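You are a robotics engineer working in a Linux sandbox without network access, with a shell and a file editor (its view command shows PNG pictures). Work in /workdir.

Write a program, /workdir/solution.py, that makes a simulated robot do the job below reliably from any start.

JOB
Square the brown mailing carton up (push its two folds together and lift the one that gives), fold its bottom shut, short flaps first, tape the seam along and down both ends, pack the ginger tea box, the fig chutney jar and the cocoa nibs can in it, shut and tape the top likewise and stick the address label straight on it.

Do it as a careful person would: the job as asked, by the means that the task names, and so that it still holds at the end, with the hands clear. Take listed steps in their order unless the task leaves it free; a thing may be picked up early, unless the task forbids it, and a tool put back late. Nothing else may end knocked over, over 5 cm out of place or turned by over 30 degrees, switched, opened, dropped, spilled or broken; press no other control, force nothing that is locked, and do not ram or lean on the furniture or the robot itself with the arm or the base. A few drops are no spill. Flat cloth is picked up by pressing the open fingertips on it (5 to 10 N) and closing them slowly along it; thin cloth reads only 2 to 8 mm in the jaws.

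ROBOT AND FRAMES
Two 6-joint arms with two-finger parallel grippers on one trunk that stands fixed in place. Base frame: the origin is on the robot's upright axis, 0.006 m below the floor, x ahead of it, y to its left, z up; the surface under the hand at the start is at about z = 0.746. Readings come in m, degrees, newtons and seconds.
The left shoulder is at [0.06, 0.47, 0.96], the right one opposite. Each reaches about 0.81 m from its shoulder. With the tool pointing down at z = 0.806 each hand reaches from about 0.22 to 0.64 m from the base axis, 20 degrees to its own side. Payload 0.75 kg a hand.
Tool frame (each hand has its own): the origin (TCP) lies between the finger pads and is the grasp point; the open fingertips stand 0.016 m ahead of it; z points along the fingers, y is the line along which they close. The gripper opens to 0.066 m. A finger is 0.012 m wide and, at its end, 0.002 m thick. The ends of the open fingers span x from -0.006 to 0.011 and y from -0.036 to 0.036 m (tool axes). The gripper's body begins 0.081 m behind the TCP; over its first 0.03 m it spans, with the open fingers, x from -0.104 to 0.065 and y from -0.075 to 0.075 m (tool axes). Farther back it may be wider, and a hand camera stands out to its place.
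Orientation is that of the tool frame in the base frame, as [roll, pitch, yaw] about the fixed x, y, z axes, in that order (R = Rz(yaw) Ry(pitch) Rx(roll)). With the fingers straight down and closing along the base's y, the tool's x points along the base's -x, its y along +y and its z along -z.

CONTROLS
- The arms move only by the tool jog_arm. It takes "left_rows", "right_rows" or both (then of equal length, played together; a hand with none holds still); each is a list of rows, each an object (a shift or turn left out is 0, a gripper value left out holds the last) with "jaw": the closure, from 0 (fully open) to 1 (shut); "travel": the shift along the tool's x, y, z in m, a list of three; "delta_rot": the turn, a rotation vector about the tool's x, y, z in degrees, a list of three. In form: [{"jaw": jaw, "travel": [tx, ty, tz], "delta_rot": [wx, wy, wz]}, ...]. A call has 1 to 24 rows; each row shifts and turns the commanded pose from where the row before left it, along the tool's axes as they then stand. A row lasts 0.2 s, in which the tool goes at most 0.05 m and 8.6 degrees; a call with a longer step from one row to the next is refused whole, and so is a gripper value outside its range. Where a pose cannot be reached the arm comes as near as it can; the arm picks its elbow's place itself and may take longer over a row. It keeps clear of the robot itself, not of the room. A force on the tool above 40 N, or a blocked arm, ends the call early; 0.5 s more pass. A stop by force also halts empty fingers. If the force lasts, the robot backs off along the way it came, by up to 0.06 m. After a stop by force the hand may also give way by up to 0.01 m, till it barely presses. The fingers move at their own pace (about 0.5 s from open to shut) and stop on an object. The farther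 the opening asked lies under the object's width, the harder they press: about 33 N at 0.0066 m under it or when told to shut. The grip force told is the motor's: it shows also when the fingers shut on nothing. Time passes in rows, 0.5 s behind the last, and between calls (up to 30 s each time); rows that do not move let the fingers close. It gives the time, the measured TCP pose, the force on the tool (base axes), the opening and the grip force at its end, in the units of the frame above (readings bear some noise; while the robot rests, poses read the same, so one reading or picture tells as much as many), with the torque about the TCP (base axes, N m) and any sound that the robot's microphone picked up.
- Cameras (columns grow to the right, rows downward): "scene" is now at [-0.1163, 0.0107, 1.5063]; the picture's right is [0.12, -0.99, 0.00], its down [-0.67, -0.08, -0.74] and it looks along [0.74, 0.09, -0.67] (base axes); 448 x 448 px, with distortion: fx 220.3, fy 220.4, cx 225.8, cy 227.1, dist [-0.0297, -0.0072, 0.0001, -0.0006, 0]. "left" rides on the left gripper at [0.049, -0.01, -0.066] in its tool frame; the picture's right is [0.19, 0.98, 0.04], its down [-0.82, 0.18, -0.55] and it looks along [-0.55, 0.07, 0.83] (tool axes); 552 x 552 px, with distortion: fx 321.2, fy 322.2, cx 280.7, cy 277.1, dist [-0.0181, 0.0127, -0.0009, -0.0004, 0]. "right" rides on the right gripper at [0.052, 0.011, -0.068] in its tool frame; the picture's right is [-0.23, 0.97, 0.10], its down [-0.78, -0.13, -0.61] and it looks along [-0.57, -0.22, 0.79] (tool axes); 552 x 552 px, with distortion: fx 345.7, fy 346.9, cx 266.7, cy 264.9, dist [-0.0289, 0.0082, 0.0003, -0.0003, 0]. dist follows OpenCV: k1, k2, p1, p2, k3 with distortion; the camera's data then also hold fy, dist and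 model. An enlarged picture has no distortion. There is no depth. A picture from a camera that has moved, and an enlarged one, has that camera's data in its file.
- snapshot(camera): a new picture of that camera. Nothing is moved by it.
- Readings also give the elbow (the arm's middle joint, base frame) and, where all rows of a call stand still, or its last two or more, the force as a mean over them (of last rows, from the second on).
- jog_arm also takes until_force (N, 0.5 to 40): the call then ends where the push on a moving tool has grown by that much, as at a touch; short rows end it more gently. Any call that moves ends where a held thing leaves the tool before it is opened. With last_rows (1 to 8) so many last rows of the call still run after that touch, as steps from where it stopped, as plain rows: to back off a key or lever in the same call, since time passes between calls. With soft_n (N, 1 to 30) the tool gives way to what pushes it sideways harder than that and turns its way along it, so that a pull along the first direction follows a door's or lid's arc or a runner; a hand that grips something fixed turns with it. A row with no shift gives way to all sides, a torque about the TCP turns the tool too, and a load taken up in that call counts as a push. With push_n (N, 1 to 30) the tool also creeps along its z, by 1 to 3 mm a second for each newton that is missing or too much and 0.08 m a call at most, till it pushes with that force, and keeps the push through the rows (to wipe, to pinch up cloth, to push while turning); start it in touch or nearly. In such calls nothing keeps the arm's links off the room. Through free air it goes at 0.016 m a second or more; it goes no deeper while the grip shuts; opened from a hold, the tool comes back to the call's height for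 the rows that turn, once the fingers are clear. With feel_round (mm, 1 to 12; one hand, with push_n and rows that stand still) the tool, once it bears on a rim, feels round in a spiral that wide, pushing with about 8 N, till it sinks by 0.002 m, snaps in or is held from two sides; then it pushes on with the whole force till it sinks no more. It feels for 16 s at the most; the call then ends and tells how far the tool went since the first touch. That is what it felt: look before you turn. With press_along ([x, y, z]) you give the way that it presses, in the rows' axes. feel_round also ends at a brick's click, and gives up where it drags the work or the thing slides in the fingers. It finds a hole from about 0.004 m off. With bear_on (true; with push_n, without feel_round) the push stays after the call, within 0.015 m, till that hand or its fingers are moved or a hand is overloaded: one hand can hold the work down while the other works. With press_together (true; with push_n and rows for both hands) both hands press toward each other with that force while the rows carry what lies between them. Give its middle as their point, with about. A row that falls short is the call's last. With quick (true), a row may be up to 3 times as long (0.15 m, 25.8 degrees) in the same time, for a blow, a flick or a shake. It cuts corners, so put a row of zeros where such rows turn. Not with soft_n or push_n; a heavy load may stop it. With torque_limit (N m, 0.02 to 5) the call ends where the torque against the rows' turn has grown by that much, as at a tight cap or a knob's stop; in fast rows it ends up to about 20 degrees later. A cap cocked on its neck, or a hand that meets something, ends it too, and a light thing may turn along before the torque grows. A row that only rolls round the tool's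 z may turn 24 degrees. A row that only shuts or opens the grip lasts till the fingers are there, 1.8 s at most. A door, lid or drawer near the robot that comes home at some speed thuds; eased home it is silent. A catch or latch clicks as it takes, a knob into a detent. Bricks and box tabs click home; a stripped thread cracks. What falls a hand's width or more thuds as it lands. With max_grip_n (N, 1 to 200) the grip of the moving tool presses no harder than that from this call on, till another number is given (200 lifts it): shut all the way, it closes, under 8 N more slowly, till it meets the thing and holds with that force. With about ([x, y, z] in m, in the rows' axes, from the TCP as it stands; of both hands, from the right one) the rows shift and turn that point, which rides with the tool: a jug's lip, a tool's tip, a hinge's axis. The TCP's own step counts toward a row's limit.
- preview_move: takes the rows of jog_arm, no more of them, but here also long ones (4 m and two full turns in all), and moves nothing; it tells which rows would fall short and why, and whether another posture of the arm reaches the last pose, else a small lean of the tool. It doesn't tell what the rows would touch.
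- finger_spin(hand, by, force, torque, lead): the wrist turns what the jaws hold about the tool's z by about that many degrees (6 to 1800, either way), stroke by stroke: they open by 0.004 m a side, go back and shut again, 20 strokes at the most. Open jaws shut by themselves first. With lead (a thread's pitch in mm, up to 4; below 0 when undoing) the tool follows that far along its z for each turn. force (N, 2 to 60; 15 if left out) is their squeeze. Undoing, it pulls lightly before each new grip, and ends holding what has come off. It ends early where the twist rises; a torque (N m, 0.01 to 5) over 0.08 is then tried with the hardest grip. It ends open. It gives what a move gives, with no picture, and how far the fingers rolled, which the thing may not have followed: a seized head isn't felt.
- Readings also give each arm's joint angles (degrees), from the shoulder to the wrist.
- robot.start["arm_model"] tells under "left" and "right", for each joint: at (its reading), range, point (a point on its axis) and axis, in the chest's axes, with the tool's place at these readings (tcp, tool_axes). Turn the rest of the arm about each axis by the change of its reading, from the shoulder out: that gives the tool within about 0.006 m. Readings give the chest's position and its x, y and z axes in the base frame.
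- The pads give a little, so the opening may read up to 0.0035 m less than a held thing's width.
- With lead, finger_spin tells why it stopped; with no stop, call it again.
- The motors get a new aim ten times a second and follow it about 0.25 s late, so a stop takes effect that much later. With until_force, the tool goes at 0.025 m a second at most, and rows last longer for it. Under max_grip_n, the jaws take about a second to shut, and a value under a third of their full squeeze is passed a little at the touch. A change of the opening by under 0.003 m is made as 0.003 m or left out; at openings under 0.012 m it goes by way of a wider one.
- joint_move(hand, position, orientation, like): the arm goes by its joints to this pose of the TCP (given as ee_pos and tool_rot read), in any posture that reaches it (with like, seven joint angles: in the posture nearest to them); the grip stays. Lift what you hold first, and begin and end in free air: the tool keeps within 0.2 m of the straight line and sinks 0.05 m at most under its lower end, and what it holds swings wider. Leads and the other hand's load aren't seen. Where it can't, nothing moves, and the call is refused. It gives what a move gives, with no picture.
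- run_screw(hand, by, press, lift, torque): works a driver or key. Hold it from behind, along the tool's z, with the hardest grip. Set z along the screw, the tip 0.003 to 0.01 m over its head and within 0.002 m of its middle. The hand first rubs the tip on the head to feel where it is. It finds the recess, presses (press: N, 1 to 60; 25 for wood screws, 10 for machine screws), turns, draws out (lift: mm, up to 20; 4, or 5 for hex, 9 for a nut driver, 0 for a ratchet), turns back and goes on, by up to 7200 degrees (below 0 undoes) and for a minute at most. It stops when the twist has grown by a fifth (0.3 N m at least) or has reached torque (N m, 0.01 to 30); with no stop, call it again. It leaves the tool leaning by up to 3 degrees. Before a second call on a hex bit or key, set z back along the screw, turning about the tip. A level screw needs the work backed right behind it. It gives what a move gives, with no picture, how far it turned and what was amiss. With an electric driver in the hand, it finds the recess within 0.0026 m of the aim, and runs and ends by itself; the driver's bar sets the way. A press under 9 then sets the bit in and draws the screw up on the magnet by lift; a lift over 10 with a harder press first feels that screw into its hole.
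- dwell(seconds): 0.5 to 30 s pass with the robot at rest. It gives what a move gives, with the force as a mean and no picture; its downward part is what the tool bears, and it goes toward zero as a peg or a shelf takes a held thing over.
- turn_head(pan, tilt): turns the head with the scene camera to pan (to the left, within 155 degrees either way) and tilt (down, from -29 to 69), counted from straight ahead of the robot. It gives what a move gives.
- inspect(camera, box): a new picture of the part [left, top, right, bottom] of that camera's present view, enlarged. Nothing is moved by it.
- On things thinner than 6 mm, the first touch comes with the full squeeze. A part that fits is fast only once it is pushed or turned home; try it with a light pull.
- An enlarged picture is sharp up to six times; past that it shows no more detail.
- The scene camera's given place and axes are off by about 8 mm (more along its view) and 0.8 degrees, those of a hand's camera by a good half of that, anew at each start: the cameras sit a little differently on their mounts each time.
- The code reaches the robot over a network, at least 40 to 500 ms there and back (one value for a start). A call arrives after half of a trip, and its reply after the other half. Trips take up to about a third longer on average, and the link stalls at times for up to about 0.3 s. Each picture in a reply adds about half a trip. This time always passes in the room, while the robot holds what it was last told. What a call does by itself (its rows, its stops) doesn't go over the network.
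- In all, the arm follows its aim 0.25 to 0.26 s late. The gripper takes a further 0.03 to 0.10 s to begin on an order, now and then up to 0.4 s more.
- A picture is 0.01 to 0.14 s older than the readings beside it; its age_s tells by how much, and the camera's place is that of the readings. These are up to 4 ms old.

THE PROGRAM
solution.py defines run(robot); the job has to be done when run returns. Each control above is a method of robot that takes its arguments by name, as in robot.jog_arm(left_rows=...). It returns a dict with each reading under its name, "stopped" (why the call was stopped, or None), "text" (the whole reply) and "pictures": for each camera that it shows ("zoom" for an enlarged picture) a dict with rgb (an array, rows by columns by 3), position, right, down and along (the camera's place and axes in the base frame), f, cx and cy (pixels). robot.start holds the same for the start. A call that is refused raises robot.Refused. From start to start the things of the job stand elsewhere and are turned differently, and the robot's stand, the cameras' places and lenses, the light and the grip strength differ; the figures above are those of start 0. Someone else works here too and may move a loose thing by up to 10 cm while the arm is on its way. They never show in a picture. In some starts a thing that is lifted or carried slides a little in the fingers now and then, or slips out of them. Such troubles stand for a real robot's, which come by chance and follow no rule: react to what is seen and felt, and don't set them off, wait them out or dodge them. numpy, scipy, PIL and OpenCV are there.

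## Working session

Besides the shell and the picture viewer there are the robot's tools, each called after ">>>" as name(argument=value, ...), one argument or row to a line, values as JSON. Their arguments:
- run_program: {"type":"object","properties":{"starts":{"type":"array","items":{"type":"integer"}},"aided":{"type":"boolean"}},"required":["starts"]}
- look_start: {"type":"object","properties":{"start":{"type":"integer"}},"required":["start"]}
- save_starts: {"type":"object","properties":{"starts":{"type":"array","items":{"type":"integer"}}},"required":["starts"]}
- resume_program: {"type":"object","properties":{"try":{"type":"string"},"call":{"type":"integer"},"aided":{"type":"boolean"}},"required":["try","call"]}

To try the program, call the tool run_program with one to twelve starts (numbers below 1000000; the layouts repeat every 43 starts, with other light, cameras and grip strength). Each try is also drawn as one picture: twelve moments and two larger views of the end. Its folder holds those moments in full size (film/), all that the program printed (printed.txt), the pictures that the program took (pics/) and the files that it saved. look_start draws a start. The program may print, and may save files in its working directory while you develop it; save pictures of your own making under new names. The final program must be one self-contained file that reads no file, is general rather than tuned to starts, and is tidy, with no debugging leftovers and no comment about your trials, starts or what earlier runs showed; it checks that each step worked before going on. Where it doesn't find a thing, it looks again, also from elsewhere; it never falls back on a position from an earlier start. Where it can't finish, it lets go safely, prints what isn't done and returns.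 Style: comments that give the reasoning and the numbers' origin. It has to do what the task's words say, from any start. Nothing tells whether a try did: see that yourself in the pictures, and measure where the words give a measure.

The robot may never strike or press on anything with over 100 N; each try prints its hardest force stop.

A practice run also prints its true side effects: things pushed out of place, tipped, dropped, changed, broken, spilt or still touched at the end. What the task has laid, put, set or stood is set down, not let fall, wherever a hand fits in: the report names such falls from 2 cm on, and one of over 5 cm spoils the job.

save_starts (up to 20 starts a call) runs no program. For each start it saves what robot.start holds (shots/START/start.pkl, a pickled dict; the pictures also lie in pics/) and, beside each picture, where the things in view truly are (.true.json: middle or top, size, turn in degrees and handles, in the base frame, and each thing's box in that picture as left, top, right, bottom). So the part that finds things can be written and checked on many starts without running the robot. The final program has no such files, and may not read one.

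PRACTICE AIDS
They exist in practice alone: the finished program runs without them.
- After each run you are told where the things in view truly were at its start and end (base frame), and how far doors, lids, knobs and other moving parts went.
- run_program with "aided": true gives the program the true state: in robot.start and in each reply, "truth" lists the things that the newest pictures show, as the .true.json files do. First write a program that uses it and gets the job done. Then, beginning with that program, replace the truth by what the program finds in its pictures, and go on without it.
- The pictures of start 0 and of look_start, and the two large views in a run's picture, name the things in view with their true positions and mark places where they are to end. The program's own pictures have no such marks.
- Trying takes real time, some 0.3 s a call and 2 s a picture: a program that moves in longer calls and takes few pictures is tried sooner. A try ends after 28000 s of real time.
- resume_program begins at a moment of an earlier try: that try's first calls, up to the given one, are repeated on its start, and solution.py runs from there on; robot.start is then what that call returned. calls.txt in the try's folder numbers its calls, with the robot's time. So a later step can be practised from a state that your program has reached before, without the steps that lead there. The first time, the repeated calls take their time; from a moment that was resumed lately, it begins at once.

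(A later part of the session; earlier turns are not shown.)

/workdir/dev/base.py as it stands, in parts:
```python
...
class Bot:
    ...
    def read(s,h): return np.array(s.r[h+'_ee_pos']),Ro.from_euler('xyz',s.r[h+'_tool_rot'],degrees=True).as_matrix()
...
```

```bash
cd /workdir && cat dev/calib_off.py | head -40; cat tools/dry.py; python3 - <<'EOF'
import pickle,json
s=pickle.load(open('/workdir/shots/3/start.pkl','rb'))
print({k:(v if k not in('pictures','text','arm_model') else '..') for k,v in s.items()})
print({k:v for k,v in s['pictures']['left'].items() if k!='rgb'})
D=pickle.load(open('/workdir/runs/009_start16/cal.pkl','rb')); print({k:v for k,v in D[0][1].items() if k!='rgb'},D[0][1]['rgb'].shape)
EOF
```

```text
exec(open('/workdir/dev/base.py').read())
from scipy.optimize import least_squares
import sys
RES=.001; X0,Y0=.85,.4; NX,NY=720,1300
def grid(z):
    return np.stack([*np.meshgrid(X0-RES*np.arange(NX),Y0-RES*np.arange(NY),indexing='ij'),np.full((NX,NY),z)],-1)
def ortho(p,z):
    G=grid(z); uv=project(p,G).astype(np.float32)
    d=G-p['position']; dep=d@p['along']; L=np.linalg.norm(d,axis=-1)
    H,W=p['rgb'].shape[:2]
    ok=(dep>.55*L)&(uv[...,0]>1)&(uv[...,0]<W-2)&(uv[...,1]>1)&(uv[...,1]<H-2)&(L*L/p['f']/abs(d[...,2])<.003)
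    im=cv2.remap(p['rgb'],uv[...,0],uv[...,1],cv2.INTER_LINEAR); im[~ok]=0
    return im,ok
def rays(p,uv):
    K=np.array([[p['f'],0,p['cx']],[0,p.get('fy',p['f']),p['cy']],[0,0,1]])
    n=cv2.undistortPoints(np.asarray(uv,float).reshape(-1,1,2),K,np.array(p.get('dist',np.zeros(5)))).reshape(-1,2)
    return n[:,:1]*p['right']+n[:,1:]*p['down']+p['along']
def tex(im,ok):
    g=np.log(im.astype(np.float32).mean(2)+10)
    ok=cv2.erode((ok&(im.max(2)>60)).astype(np.uint8),np.ones((9,9))).astype(np.float32)
    bl=lambda a,s: cv2.GaussianBlur(a*ok,(0,0),s)/(cv2.GaussianBlur(ok,(0,0),s)+1e-4)
    d=bl(g,1.)-bl(g,4); d/=np.sqrt(bl(d*d,8))+.003
    return d*ok,ok
def moved(p,x):
    R=Ro.from_rotvec(x[3:]).as_matrix(); q=dict(p,position=p['position']+x[:3])
    for k in ('right','down','along'): q[k]=R@p[k]
    return q
if __name__=='__main__':
    D=pickle.load(open('runs/009_start16/cal.pkl','rb'))
    out=[]
    for i in [1,4,9,12,35,40]:
        im,ok=ortho(D[i][1],.737); t,_=tex(im,ok)
        out.append(np.hstack([im,np.repeat(np.clip(128+60*t,0,255).astype(np.uint8)[...,None],3,2)]))
    cv2.imwrite('/tmp/m.png',cv2.resize(np.vstack(out[:4]),None,fx=.55,fy=.55,interpolation=cv2.INTER_AREA)[...,::-1])
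#!/usr/bin/env python3
# dry run of solution.py against a kinematic stub, to catch plain errors
import sys,pickle,json,numpy as np,runpy,os,io,contextlib
from scipy.spatial.transform import Rotation as Ro
st=sys.argv[1] if len(sys.argv)>1 else '16'
G=runpy.run_path('/workdir/solution.py')
S=pickle.load(open(f'/workdir/shots/{st}/start.pkl','rb')); S['truth']=json.load(open(f'/workdir/shots/{st}/pics/000_scene.true.json'))['things']
class Stub:
    class Refused(Exception): pass
    start=S; n=0
    def __getattr__(s,k):
        def f(**kw):
            Stub.n+=1; json.dumps(kw)
            r=dict(S); r['text']=''; r['stopped']=None; r['pictures']=dict(S['pictures'],zoom=S['pictures']['scene']); return r
        return f
os.makedirs('/tmp/dry',exist_ok=True); os.chdir('/tmp/dry')
with contextlib.redirect_stdout(io.StringIO()): G['run'](Stub())
print('dry ok',Stub.n,'calls')
{'stopped': None, 'text': '..', 't': 0.0, 'left_ee_pos': [0.3241, 0.1431, 1.0034], 'left_tool_rot': [179.4, -0.5, 180.0], 'left_force': [-0.7, -0.5, -1.1], 'left_wrist_torque': [0.02, 0.01, 0.02], 'left_grip_width': 0.0659, 'left_finger_force': 0.1, 'left_joint angles': [51.1, 12.9, 0.0, 84.0, 0.0, 83.9, 51.0], 'left_elbow': [0.138, 0.3731, 1.239], 'right_ee_pos': [0.274, -0.0954, 1.0749], 'right_tool_rot': [-179.4, -0.3, 179.9], 'right_force': [-0.4, -0.6, 0.4], 'right_wrist_torque': [-0.04, 0.03, -0.01], 'right_grip_width': 0.0659, 'right_finger_force': 0.0, 'right_joint angles': [60.3, 15.2, 0.0, 67.0, 0.0, 98.5, 60.3], 'right_elbow': [0.128, -0.352, 1.2343], 'chest position': [0.0001, 0.0, 0.96], 'chest axes': [[1.0, 0.0004, 0.0], [-0.0004, 1.0, 0.0], [0.0, 0.0, 1.0]], 'head pan, tilt': [0.6, 61.6], 'pictures': '..', 'arm_model': '..'}
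{'position': array([0.2706, 0.1258, 1.0723]), 'right': array([-0.2909,  0.9553, -0.0529]), 'down': array([0.7169, 0.2543, 0.6492]), 'along': array([ 0.6335,  0.151 , -0.7588]), 'f': 338.0, 'cx': 278.1, 'cy': 265.7, 'fy': 338.3, 'dist': array([-0.0489,  0.0079, -0.0004, -0.0008,  0.    ]), 'model': 'radial', 'age_s': 0.106}
{'position': array([-0.1282, -0.0213,  1.4913]), 'right': array([-0.26  , -0.9656,  0.    ]), 'down': array([-0.7603,  0.2048, -0.6164]), 'along': array([ 0.5952, -0.1603, -0.7874]), 'f': 963.6, 'cx': 565.9, 'cy': 136.3, 'age_s': 0.029} (448, 448, 3)
```

```bash
mkdir -p /workdir/src /workdir/old && cd /workdir && mv dev/e[0-9]*.py old/ && cat > src/1_geometry.py <<'EOF'
"""Squares up a flat mailing carton, shuts and tapes its bottom, packs three goods, shuts and
tapes its top and labels it.

Lengths are in m, angles in degrees and forces in N, in the base frame unless said otherwise.
Sizes of the robot come from its description and arm model; sizes of the carton, the tape gun
and the label feeder are those of the articles, measured in calibrated pictures.

From top to bottom: geometry, the arms, pictures, finding things, calibration, the hands' poses
for each step, choosing where to work, and the job.
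"""
import itertools
import math

import cv2
import numpy as np
from scipy.spatial.transform import Rotation


class Trouble(Exception):
    """A step cannot be done, or did not work."""


# ---------------------------------------------------------------------------------- geometry

X, Y, Z = np.eye(3)
ZERO = np.zeros(3)
norm = np.linalg.norm
ramp = np.interp


def vec(*values):
    return np.array(values, float)


def unit(v):
    return v / (norm(v, axis=-1, keepdims=True) + 1e-12)


def sin(angle):
    return np.sin(np.radians(angle))


def cos(angle):
    return np.cos(np.radians(angle))


def atan2(y, x):
    return math.degrees(math.atan2(y, x))


def wrapped(angle, period=360):
    return (angle + period / 2) % period - period / 2


def heading(yaw):
    return np.stack([cos(yaw), sin(yaw), 0 * cos(yaw)], -1)


def turn(axis, angle):
    """The rotation about the axis 'x', 'y' or 'z'; an array of angles gives an array of them."""
    k = 'xyz'.index(axis)
    i, j = (k + 1) % 3, (k + 2) % 3
    R = np.zeros(np.shape(angle) + (3, 3))
    R[..., k, k] = 1
    R[..., i, i] = R[..., j, j] = cos(angle)
    R[..., j, i] = sin(angle)
    R[..., i, j] = -R[..., j, i]
    return R


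def twist(vector):
    return cv2.Rodrigues(np.radians(vector))[0]


def twist_of(R):
    return Rotation.from_matrix(R).as_rotvec(degrees=True)


def tool(yaw, tilt, spin=0):
    """The tool's axes with the fingers `tilt` off straight down, pointing towards `yaw`.
    Without `spin` the jaws close level and the hand's bulky side (-x) is the upper one."""
    return turn('z', yaw) @ turn('y', 180 - tilt) @ turn('z', spin)


class Pose:
    """A place `p` with axes `R`; for a hand also the force `push` that it exerts there."""

    def __init__(self, p=ZERO, R=np.eye(3), push=ZERO):
        self.p, self.R, self.push = np.asarray(p, float), R, push

    def __matmul__(self, other):
        """Carries a pose, a list of them or points from this frame into its parent."""
        if isinstance(other, Pose):
            return Pose(self.p + self.R @ other.p, self.R @ other.R, self.R @ other.push)
        if isinstance(other, list):
            return [self @ item for item in other]
        return self.p + other @ self.R.T

    def inverse(self):
        return Pose(-self.R.T @ self.p, self.R.T)

    def shifted(self, by, push=ZERO):
        return Pose(self.p + by, self.R, push)

    def toward(self, other, shares):
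        spin = twist_of(self.R.T @ other.R)
        return [Pose(self.p + (other.p - self.p) * s, self.R @ twist(spin * s),
                     self.push + (other.push - self.push) * s) for s in shares]

    @property
    def yaw(self):
        return atan2(self.R[1, 0], self.R[0, 0])


def standing(p, yaw):
    return Pose(p, turn('z', yaw))


def block(frame, low, high):
    """An obstacle between two corners given in `frame`: (pose of its middle, half sizes)."""
    return frame @ Pose(np.add(low, high) / 2), np.subtract(high, low) / 2


def distance_to(blocks, points):
    """How far each point is from the nearest block; negative inside one."""
    least = np.full(points.shape[:-1], 1.0)
    for pose, half in blocks:
        out = np.abs((points - pose.p) @ pose.R) - half
        outside = np.sqrt((np.maximum(out, 0) ** 2).sum(-1))
        least = np.minimum(least, outside + np.minimum(out.max(-1), 0))
    return least


def lattice(*axes):
    return np.array(list(itertools.product(*axes)), float)


EOF
cat > src/2_arms.py <<'EOF'
# -------------------------------------------------------------------------------------- arms

# The chain of the arm model: the upper arm is cranked, and the three wrist axes meet in a point.
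UPPER_ARM, CRANK, FOREARM, HAND = .3058, 11.24, .3, .1998
JOINT_LOW = vec(-175, -104, 2, -175, -105, -175)
JOINT_HIGH = vec(175, 70, 160, 175, 126, 175)
# How the soft joints lag behind their motors' aim: stiffness (N m / rad), the angle that
# friction holds back, and the droop per m of lever of the arm's own weight.
STIFFNESS = vec(150, 265, 227, 78, 37, 10)
FRICTION = vec(.22, .95, .42, .2, .25, .2)
DROOP = vec(0, 1.8, 1.7, 5, 6, 0)

# The fingers end in an edge along the tool's x: its middle, and its corners on the hand's slim
# and bulky sides.
TIP, HEEL, TOE = vec(.003, 0, .016), vec(.009, 0, .016), vec(-.003, 0, .016)
WIDE = .066
# The hand as balls (x, y, z, radius): the rail, the camera, the housing on the bulky side with
# its bracket, the motor. Then one finger, with y counted outwards from its pad.
HAND_BALLS = np.array([(.002, y, -.086, .027) for y in (-.055, -.028, 0, .028, .055)] + [
    (.052, 0, -.08, .022), (-.09, 0, -.118, .035), (-.045, 0, -.12, .025),
    (0, 0, -.125, .036), (0, 0, -.165, .04), (0, 0, -.2, .045)])
FINGER_BALLS = np.array([(.003, .002, .011, .005), (.003, .005, -.004, .01),
                         (.003, .009, -.025, .016), (.002, .01, -.052, .026)])
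# The robot's own plate, and the foot of each arm on it.
BODY = [block(Pose(), (-.2, -.61, .75), (.172, .61, .835))] + [
    block(Pose(), (-.05, y - .11, .8), (.195, y + .11, .85)) for y in (.47, -.47)] + [
    block(Pose(), (-.02, y - .08, .8), (.14, y + .08, 1.0)) for y in (.47, -.47)]


class Arm:
    """One arm: its kinematics, its bulk and what its motors were last told."""

    def __init__(self, side):
        self.side = side
        sign = 1 if side == 'left' else -1
        self.shoulder = vec(.06, .47 * sign, .96)
        self.mirror = vec(-sign, 1, 1, -sign, 1, -sign)
        self.offset = np.zeros(6)       # true angles less the readings, from the calibration
        self.read = np.zeros(6)         # the last readings
        self.motors = np.zeros(6)       # the angles that the motors aim at
        self.q = np.zeros(6)            # the true angles that this is meant to give
        self.slide = np.zeros(6)        # which way each joint last moved, -1 to 1
        self.push = ZERO
        self.width = WIDE               # the jaws' opening as read
        self.hold()

    def hold(self, balls=np.zeros((0, 4)), weight=0, middle=ZERO, point=TIP):
        """Notes what the hand carries (tool frame) and the point with which it then pushes."""
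        self.load, self.weight, self.middle, self.point = balls, weight, middle, point

    def links(self, q):
        """Elbow, wrist, the tool's axes and the six joint axes, for one posture or many."""
        waist = turn('z', q[..., 0])
        elbow = self.shoulder + waist @ turn('y', q[..., 1] + CRANK) @ Z * UPPER_ARM
        fore = waist @ turn('y', q[..., 1] + q[..., 2]) @ turn('z', q[..., 3])
        R = fore @ turn('y', q[..., 4]) @ turn('z', q[..., 5])
        axes = np.stack([waist @ Z, waist @ Y, waist @ Y, fore @ Z, fore @ Y, R @ Z], -2)
        return elbow, elbow + fore @ Z * FOREARM, R, axes

    def pose_at(self, q):
        _, wrist, R, _ = self.links(q)
        return Pose(wrist + R @ Z * HAND, R)

    @property
    def aim(self):
        """Where the hand is meant to be."""
        return self.pose_at(self.q).shifted(ZERO, self.push)

    @property
    def pose(self):
        """Where the hand is."""
        return self.pose_at(self.read + self.offset)

    def postures(self, pose):
        """The joint angles that give a pose: elbow up, the wrist bent either way."""
        x, y, z = pose.p - pose.R[:, 2] * HAND - self.shoulder
        span = math.sqrt(x * x + y * y + z * z)
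        if not .15 < span < UPPER_ARM + FOREARM - .004:
            return []
        slope, waist = atan2(math.hypot(x, y), z), atan2(y, x)
        upper, lower = (math.degrees(math.acos((a * a + span * span - b * b) / (2 * a * span)))
                        for a, b in ((UPPER_ARM, FOREARM), (FOREARM, UPPER_ARM)))
        W = (turn('z', waist) @ turn('y', slope + lower)).T @ pose.R
        bend = atan2(math.hypot(W[0, 2], W[1, 2]), W[2, 2])
        both = [vec(waist, slope - upper - CRANK, upper + lower + CRANK,
                    atan2(s * W[1, 2], s * W[0, 2]), s * bend, atan2(s * W[2, 1], -s * W[2, 0]))
                for s in (1, -1)]
        return [q for q in both if self.travel_left(q) > 1]

    def travel_left(self, q):
        motors = q - self.offset
        return np.minimum(motors - JOINT_LOW, JOINT_HIGH - motors).min(-1)

    def follow(self, poses, q):
        """The postures along a path begun near `q`, or None where the arm cannot follow it."""
        path = []
        for pose in poses:
            options = self.postures(pose)
            if not options:
                return None
            q, before = min(options, key=lambda option: np.abs(option - q).max()), q
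            if np.abs(q - before).max() > 100:      # the wrist would have to flip over
                return None
            path.append(q)
        return np.array(path)

    def ease(self, q):
        """How far postures are from a joint's end, a stretched arm and a straight wrist (where
        two joints whirl), on the scale of a clearance: 2 mm for a degree."""
        span = norm(self.links(q)[1] - self.shoulder, axis=-1)
        angle = np.minimum(self.travel_left(q) - 2, np.abs(q[..., 4]) - 4)
        return np.minimum(.002 * angle, .595 - span)

    def balls(self, q, width=None, load=None):
        """Middles and radii of the balls round the load, fingers, hand, forearm and upper arm."""
        elbow, wrist, R, _ = self.links(np.atleast_2d(q))
        finger = FINGER_BALLS + vec(0, (self.width if width is None else width) / 2, 0, 0)
        hand = np.vstack([self.load if load is None else load,
                          finger, finger * vec(1, -1, 1, 1), HAND_BALLS])
        along = np.linspace(.2, 1, 5)[:, None]
        middles = [wrist[:, None] + (hand[:, :3] + Z * HAND) @ R.transpose(0, 2, 1),
                   wrist[:, None] + (elbow - wrist)[:, None] * along,
                   elbow[:, None] + (self.shoulder - elbow)[:, None] * along[:3]]
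        return np.concatenate(middles, 1), np.r_[hand[:, 3], np.full(8, .045)]

    def clearance(self, q, blocks, other=None, **bulk):
        """For each posture, the gap to the blocks, to the other arm and to its own links."""
        middles, radii = self.balls(q, **bulk)
        gap = (distance_to(blocks, middles) - radii).min(1)
        # The last eleven balls are the wrist and the links, of which the first four adjoin the hand.
        pairs = [(middles[:, :-11], radii[:-11], middles[:, -7:], radii[-7:] - .01)]
        if other:
            pairs.append((middles, radii, *other.balls(other.q)))
        for a, ra, b, rb in pairs:
            apart = np.sqrt(((a[:, :, None] - b[:, None]) ** 2).sum(-1)) - ra[:, None] - rb
            gap = np.minimum(gap, apart.min((1, 2)))
        return gap

    def best_way(self, poses, blocks, **bulk):
        """The margin in reach and room of the best way through `poses`, and its first posture."""
        best = (-1, None)
        for q in self.postures(poses[0]):
            path = self.follow(poses, q)
            if path is not None:
                margin = min(.03, self.ease(path).min(), self.clearance(path, blocks, **bulk).min())
                # Among roomy ways, take the one that is nearest to the present posture.
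                margin -= 1e-6 * np.abs(q - self.q).max()
                if margin > best[0]:
                    best = (margin, q)
        return best

    def lag(self, q, push):
        """By how much the joints rest short of their motors' aim."""
        elbow, wrist, R, axes = self.links(q)
        origins = np.array([self.shoulder, self.shoulder, elbow, wrist, wrist, wrist])
        torque = sum((np.cross(axes, wrist + R @ (Z * HAND + point) - origins) @ force)
                     for point, force in ((self.point, push), (self.middle, Z * self.weight)))
        lever = (np.outer([1.6, 1.6, 0, 0, 0, 0], elbow - self.shoulder)
                 + np.outer([1.2, 1.2, 1.2, 0, 0, 0], wrist - elbow) + R @ Z * .05)
        return (np.degrees(torque / STIFFNESS) + DROOP * (np.cross(axes, lever) @ Z)
                + FRICTION * self.slide)

    def lead(self, q, push):
        """Notes the next posture and gives the motors' aim that makes up for the joints' lag."""
        # Friction takes its full value within a fifth of its own angle of travel.
        self.slide = np.clip(self.slide + 5 * (q - self.q) / FRICTION, -1, 1)
        self.q, self.push = q, push
        return q - self.offset + self.lag(q, push)

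    def row(self, motors):
        """The jog_arm row that takes the commanded pose on to these angles."""
        step = self.pose_at(self.motors).inverse() @ self.pose_at(motors)
        self.motors = motors
        return {'travel': step.p.tolist(), 'delta_rot': twist_of(step.R).tolist()}

    def rows_between(self, a, b):
        """How many rows a step takes, a little under jog_arm's 0.05 m and 8.6 degrees each."""
        step = self.pose_at(a).inverse() @ self.pose_at(b)
        return max(norm(step.p) / .045, norm(twist_of(step.R)) / 7.8, np.abs(b - a).max() / 9)

    def restart(self):
        """After a stop, the robot commands the pose that it has measured."""
        self.motors, self.q = self.read, self.read + self.offset
        self.slide, self.push = np.zeros(6), ZERO


class Rig:
    """Moves the two arms."""

    def __init__(self, robot):
        self.robot = robot
        self.arms = self.left, self.right = Arm('left'), Arm('right')
        self.sounds = ''
        self.dice = np.random.default_rng(0)
        self.note(robot.start)
        for arm in self.arms:
            arm.restart()

    def other(self, arm):
        return self.right if arm is self.left else self.left

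    def note(self, reply):
        for arm in self.arms:
            if arm.side + '_joint angles' in reply:
                arm.read = np.delete(reply[arm.side + '_joint angles'], 2) * arm.mirror
                arm.width = reply[arm.side + '_grip_width']
        self.sounds += ''.join(line for line in reply['text'].splitlines() if 'heard' in line)
        return reply

    def call(self, control, **arguments):
        try:
            return self.note(getattr(self.robot, control)(**arguments))
        except self.robot.Refused as refusal:
            raise Trouble(f'{control} was refused: {refusal}') from None

    def anchor(self, arm):
        """Rows are relative; a joint_move on the spot makes the commanded pose a known one."""
        arm.restart()
        arm.motors = arm.lead(arm.q, ZERO)
        pose = arm.pose_at(arm.motors)
        self.call('joint_move', hand=arm.side, position=pose.p.tolist(),
                  orientation=Rotation.from_matrix(pose.R).as_euler('xyz', degrees=True).tolist(),
                  like=np.insert(arm.motors * arm.mirror, 2, 0).tolist())

    def play(self, paths, width=None):
        """Plays {arm: [(posture, push), ...]} together, an entry a row where the limits allow."""
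        rows = {arm: [] for arm in paths}
        for entries in zip(*paths.values()):
            legs = [(arm, arm.motors, arm.lead(*entry)) for arm, entry in zip(paths, entries)]
            parts = 1 + int(max(arm.rows_between(a, b) for arm, a, b in legs))
            for arm, a, b in legs:
                rows[arm] += [arm.row(a + (b - a) * (k + 1) / parts) for k in range(parts)]
        if width is not None:
            for arm in paths:
                rows[arm][0]['jaw'] = float(np.clip(1 - width / WIDE, 0, 1))
        for first in range(0, max(map(len, rows.values())), 24):
            reply = self.call('jog_arm', **{arm.side + '_rows': rows[arm][first:first + 24]
                                            for arm in paths})
            if reply['stopped']:
                for arm in paths:
                    arm.restart()
                raise Trouble(f'a move was stopped: {reply["stopped"]}')
            if 'out of reach' in reply['text']:
                for arm in paths:
                    self.anchor(arm)
                raise Trouble('a move was out of reach')

    def trace(self, ways, step=.02, width=None):
        """Takes {arm: [pose, ...]} along straight lines, in step; `step` is the way per row."""
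        lines = {arm: [arm.aim] for arm in ways}
        for poses in zip(*ways.values()):
            legs = [(lines[arm][-1], pose) for arm, pose in zip(ways, poses)]
            # A turn counts like the way of a point 0.15 m out; a push grows by 3 N a row at most.
            count = 1 + int(max(max(norm(b.p - a.p) / step, norm(b.push - a.push) / 3,
                                    norm(twist_of(a.R.T @ b.R)) / min(6, 380 * step))
                                for a, b in legs))
            for arm, (a, b) in zip(ways, legs):
                lines[arm] += a.toward(b, np.arange(1, count + 1) / count)
        paths = {}
        for arm, line in lines.items():
            path = arm.follow(line[1:], arm.q)
            if path is None:
                raise Trouble(f'the {arm.side} arm cannot reach along its way')
            paths[arm] = [(q, pose.push) for q, pose in zip(path, line[1:])]
        self.play(paths, width)

    def go(self, arm, *poses, **how):
        self.trace({arm: poses}, **how)

    def both(self, pairs, **how):
        self.trace(dict(zip(self.arms, zip(*pairs))), **how)

    def jaws(self, arm, width):
        self.play({arm: [(arm.q, arm.push)]}, width)

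    def route(self, arm, goal, blocks):
        """A clear path by the joints: straight, or else by way of one raised posture near each end."""
        def line(a, b):
            return np.linspace(a, b, 2 + int(np.abs((b - a) * vec(2, 2, 2, 1, 1, 1)).max() / 5))

        def gaps(path):
            return arm.clearance(path, blocks, self.other(arm))

        # Keep 2.5 cm off everything; near an end that is closer, no closer than that end.
        ends = np.array([arm.q, goal])
        end_gaps = gaps(ends) - .003

        def clear(a, b):
            path = line(a, b)
            from_ends = np.abs(path[:, None] - ends).max(-1)
            return (gaps(path) > np.minimum(.025, (end_gaps + .0007 * from_ends).min(1))).all()

        if clear(*ends):
            return list(ends)
        exits = [[end] for end in ends]
        for spread in (6, 12, 20, 30, 45):
            for end, found in zip(ends, exits):
                for _ in range(10):
                    via = end + spread * (self.dice.normal(size=6) * vec(1, .5, .7, 1, 1, 1)
                                          - vec(0, 1, 0, 0, 0, 0))
                    if arm.travel_left(via) > 5 and via[2] > 25 and via[1] > -50 and clear(end, via):
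                        found.append(via)
            ways = sorted(([arm.q, a, b, goal] for a, b in itertools.product(*exits)),
                          key=lambda way: norm(np.diff(way, axis=0), axis=1).sum())
            for way in ways[:20] + ways[20::1 + len(ways) // 40]:
                if clear(way[1], way[2]):
                    return way
        raise Trouble(f'the {arm.side} arm finds no clear way')

    def travel(self, arm, goal, blocks, width=None):
        """Takes the arm to a posture through free air, easing in and out; slower with a load."""
        corners = self.route(arm, goal, blocks)
        fine = np.vstack([np.linspace(a, b, 8) for a, b in zip(corners, corners[1:])])
        length = np.cumsum([0] + [arm.rows_between(a, b) for a, b in zip(fine, fine[1:])])
        time = np.linspace(0, 1, 3 + int(length[-1] * (2.2 if len(arm.load) else 1.4)))[1:]
        done = (time - np.sin(2 * np.pi * time) / 20) * length[-1]
        path = np.column_stack([ramp(done, length, joint) for joint in fine.T])
        self.play({arm: [(q, ZERO) for q in path]}, width)

    def reach(self, arm, poses, blocks, width=None):
        """Goes to the first of `poses`, in the posture from which the rest can be followed."""
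        _, q = arm.best_way(poses, [])
        if q is None:
            raise Trouble(f'the {arm.side} arm cannot reach its work')
        self.travel(arm, q, blocks, width)


EOF
cat > study/design.py <<'EOF'
exec(open('src/1_geometry.py').read()+open('src/2_arms.py').read())
np.set_printoptions(precision=2,suppress=True,linewidth=150)
rng=np.random.default_rng(0)
blocks=BODY+[block(Pose(),(0,-1,0),(1,1,.835)),block(Pose(),(.52,-.7,.7),(1,.12,1.03))]
CAM=Pose(vec(.05,0,-.067),turn('y',-35))
def cam(arm,q,x):
    F=Pose(x[:3],twist(x[3:6])); c=F@arm.pose_at(q+x[7:13])@Pose(x[13:16],twist(x[16:19]))@CAM
    return c
def J(f):
    return np.array([(f(np.eye(19)[k]*1e-4)-f(np.zeros(19)))/1e-4 for k in range(19)]).T
S=vec(-.12,0,1.5)
for side,yr in(('left',(-.15,.15)),('right',(-.55,-.05))):
    arm=Arm(side); C=[]
    while len(C)<400:
        t=(round(rng.uniform(.34,.52),2),round(rng.uniform(*yr),2),5*rng.integers(-36,36),5*rng.integers(0,11),15*rng.integers(-12,12),round(rng.uniform(.24,.34),2))
        c=Pose(vec(t[0],t[1],.74),tool(*t[2:5]))@Pose(-Z*t[5]); p=c@CAM.inverse()
        for q in arm.postures(p):
            if arm.ease(q)>.025 and arm.clearance(q[None],blocks)[0]>.03 and abs(q[4])>20 and abs(q[0])<85:
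                def f(x):
                    d=cam(arm,q,x); return np.r_[(d.p-S)*(1+x[6])/.0007,twist_of(c.R.T@d.R)/.15]
                j=J(f); C.append((t,q,j.T@j))
    W=[]
    while len(W)<60:
        y=rng.uniform(-.2,.1) if side=='left' else rng.uniform(-.5,-.05)
        p=Pose(vec(rng.uniform(.28,.45),y,rng.uniform(.76,.95)),tool((-85 if side=='left' else 70)+rng.uniform(-40,40),rng.uniform(0,80),rng.choice([0,90,-90])))
        for q in arm.postures(p): W.append(J(lambda x:((Pose(x[:3],twist(x[3:6]))@arm.pose_at(q+x[7:13])).p-S)*(1+x[6])))
    W=np.vstack(W); W=W.T@W/len(W)*3
    H0=np.diag(1/vec(.03,.03,.03,1,1,1,.02,.5,.7,.7,2.5,1,2,.004,.004,.004,.4,.4,.4)**2)
    cost=lambda H: np.sqrt(np.trace(np.linalg.solve(H,W)))
    ch=[]
    for it in range(21):
        if len(ch)==7: ch.pop(0)
        H=H0+sum(C[i][2] for i in ch); ch.append(min((i for i in range(len(C)) if i not in ch),key=lambda i:cost(H+C[i][2])))
    print(side,cost(H0+sum(C[i][2] for i in ch)))
    best=min(itertools.permutations(ch),key=lambda o:np.abs(np.diff([vec(0,0,80,0,90,0)]+[C[i][1] for i in o]+[vec(0,0,80,0,90,0)],axis=0)).max(1).sum())
    for i in best: print(tuple(int(v) for v in np.round(C[i][1])),'#',[float(v) for v in C[i][0]])
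EOF
OMP_NUM_THREADS=1 python3 study/design.py; df -h /workdir | tail -1
```

```text
left 0.0014267547436041317
(-57, 7, 101, 32, 52, 117) # [0.38, 0.13, 35.0, 0.0, -135.0, 0.34]
(-34, 7, 104, 143, -52, 63) # [0.36, 0.13, -155.0, 5.0, 105.0, 0.33]
(-70, 1, 145, 93, 48, -5) # [0.4, 0.12, -50.0, 40.0, 105.0, 0.3]
(2, 6, 137, 120, -72, -153) # [0.39, 0.14, -60.0, 50.0, -90.0, 0.34]
(-61, 8, 112, -37, 36, -45) # [0.34, -0.07, -40.0, 40.0, -60.0, 0.34]
(-35, -20, 144, -68, 30, -71) # [0.34, 0.15, -40.0, 20.0, -135.0, 0.33]
(-56, 6, 123, -148, -24, -148) # [0.37, -0.04, -80.0, 50.0, 45.0, 0.33]
right 0.0010545481515639445
(-22, 7, 134, 59, 81, 11) # [0.4, -0.28, 60.0, 35.0, 135.0, 0.32]
(49, 7, 107, 148, -80, 137) # [0.39, -0.27, 30.0, 10.0, -75.0, 0.31]
(40, -20, 143, -18, 53, 81) # [0.43, -0.46, -30.0, 50.0, 0.0, 0.34]
(55, -3, 145, -117, 34, -4) # [0.43, -0.12, 55.0, 35.0, -120.0, 0.31]
(40, 8, 98, -154, -64, -80) # [0.36, -0.17, -55.0, 10.0, 15.0, 0.33]
(-31, -12, 143, -122, -35, -96) # [0.39, -0.54, 5.0, 5.0, 165.0, 0.26]
(-1, 2, 116, 11, 58, -134) # [0.35, -0.31, 115.0, 40.0, -15.0, 0.32]
/dev/vda        252G  2.0G   80G   3% /
```

```bash
cd /workdir && ls && ls src dev old tools study && cat src/1_geometry.py
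```

```text
__pycache__
dev
old
pics
runs
shots
solution.py
src
start0
study
tools
dev:
base.py
calib_off.py

old:
e1.py
e10.py
e11.py
e12.py
e13.py
e14.py
e15.py
e16.py
e17.py
e18.py
e19.py
e2.py
e20.py
e21.py
e22.py
e23.py
e24.py
e25.py
e26.py
e3.py
e4.py
e5.py
e6.py
e7.py
e8.py
e9.py

src:
1_geometry.py
2_arms.py

study:
design.py
packopt.py

tools:
dry.py
last.sh
mk.sh
mont.py
plans.py
"""Squares up a flat mailing carton, shuts and tapes its bottom, packs three goods, shuts and
tapes its top and labels it.

Lengths are in m, angles in degrees and forces in N, in the base frame unless said otherwise.
Sizes of the robot come from its description and arm model; sizes of the carton, the tape gun
and the label feeder are those of the articles, measured in calibrated pictures.

From top to bottom: geometry, the arms, pictures, finding things, calibration, the hands' poses
for each step, choosing where to work, and the job.
"""
import itertools
import math

import cv2
import numpy as np
from scipy.spatial.transform import Rotation


class Trouble(Exception):
    """A step cannot be done, or did not work."""


# ---------------------------------------------------------------------------------- geometry

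X, Y, Z = np.eye(3)
ZERO = np.zeros(3)
norm = np.linalg.norm
ramp = np.interp


def vec(*values):
    return np.array(values, float)


def unit(v):
    return v / (norm(v, axis=-1, keepdims=True) + 1e-12)


def sin(angle):
    return np.sin(np.radians(angle))


def cos(angle):
    return np.cos(np.radians(angle))


def atan2(y, x):
    return math.degrees(math.atan2(y, x))


def wrapped(angle, period=360):
    return (angle + period / 2) % period - period / 2


def heading(yaw):
    return np.stack([cos(yaw), sin(yaw), 0 * cos(yaw)], -1)


def turn(axis, angle):
    """The rotation about the axis 'x', 'y' or 'z'; an array of angles gives an array of them."""
    k = 'xyz'.index(axis)
    i, j = (k + 1) % 3, (k + 2) % 3
    R = np.zeros(np.shape(angle) + (3, 3))
    R[..., k, k] = 1
    R[..., i, i] = R[..., j, j] = cos(angle)
    R[..., j, i] = sin(angle)
    R[..., i, j] = -R[..., j, i]
    return R


def twist(vector):
    return cv2.Rodrigues(np.radians(vector))[0]


def twist_of(R):
    return Rotation.from_matrix(R).as_rotvec(degrees=True)


def tool(yaw, tilt, spin=0):
    """The tool's axes with the fingers `tilt` off straight down, pointing towards `yaw`.
    Without `spin` the jaws close level and the hand's bulky side (-x) is the upper one."""
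    return turn('z', yaw) @ turn('y', 180 - tilt) @ turn('z', spin)


class Pose:
    """A place `p` with axes `R`; for a hand also the force `push` that it exerts there."""

    def __init__(self, p=ZERO, R=np.eye(3), push=ZERO):
        self.p, self.R, self.push = np.asarray(p, float), R, push

    def __matmul__(self, other):
        """Carries a pose, a list of them or points from this frame into its parent."""
        if isinstance(other, Pose):
            return Pose(self.p + self.R @ other.p, self.R @ other.R, self.R @ other.push)
        if isinstance(other, list):
            return [self @ item for item in other]
        return self.p + other @ self.R.T

    def inverse(self):
        return Pose(-self.R.T @ self.p, self.R.T)

    def shifted(self, by, push=ZERO):
        return Pose(self.p + by, self.R, push)

    def toward(self, other, shares):
        spin = twist_of(self.R.T @ other.R)
        return [Pose(self.p + (other.p - self.p) * s, self.R @ twist(spin * s),
                     self.push + (other.push - self.push) * s) for s in shares]

    @property
    def yaw(self):
        return atan2(self.R[1, 0], self.R[0, 0])


def standing(p, yaw):
    return Pose(p, turn('z', yaw))


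def block(frame, low, high):
    """An obstacle between two corners given in `frame`: (pose of its middle, half sizes)."""
    return frame @ Pose(np.add(low, high) / 2), np.subtract(high, low) / 2


def distance_to(blocks, points):
    """How far each point is from the nearest block; negative inside one."""
    least = np.full(points.shape[:-1], 1.0)
    for pose, half in blocks:
        out = np.abs((points - pose.p) @ pose.R) - half
        outside = np.sqrt((np.maximum(out, 0) ** 2).sum(-1))
        least = np.minimum(least, outside + np.minimum(out.max(-1), 0))
    return least


def lattice(*axes):
    return np.array(list(itertools.product(*axes)), float)
```

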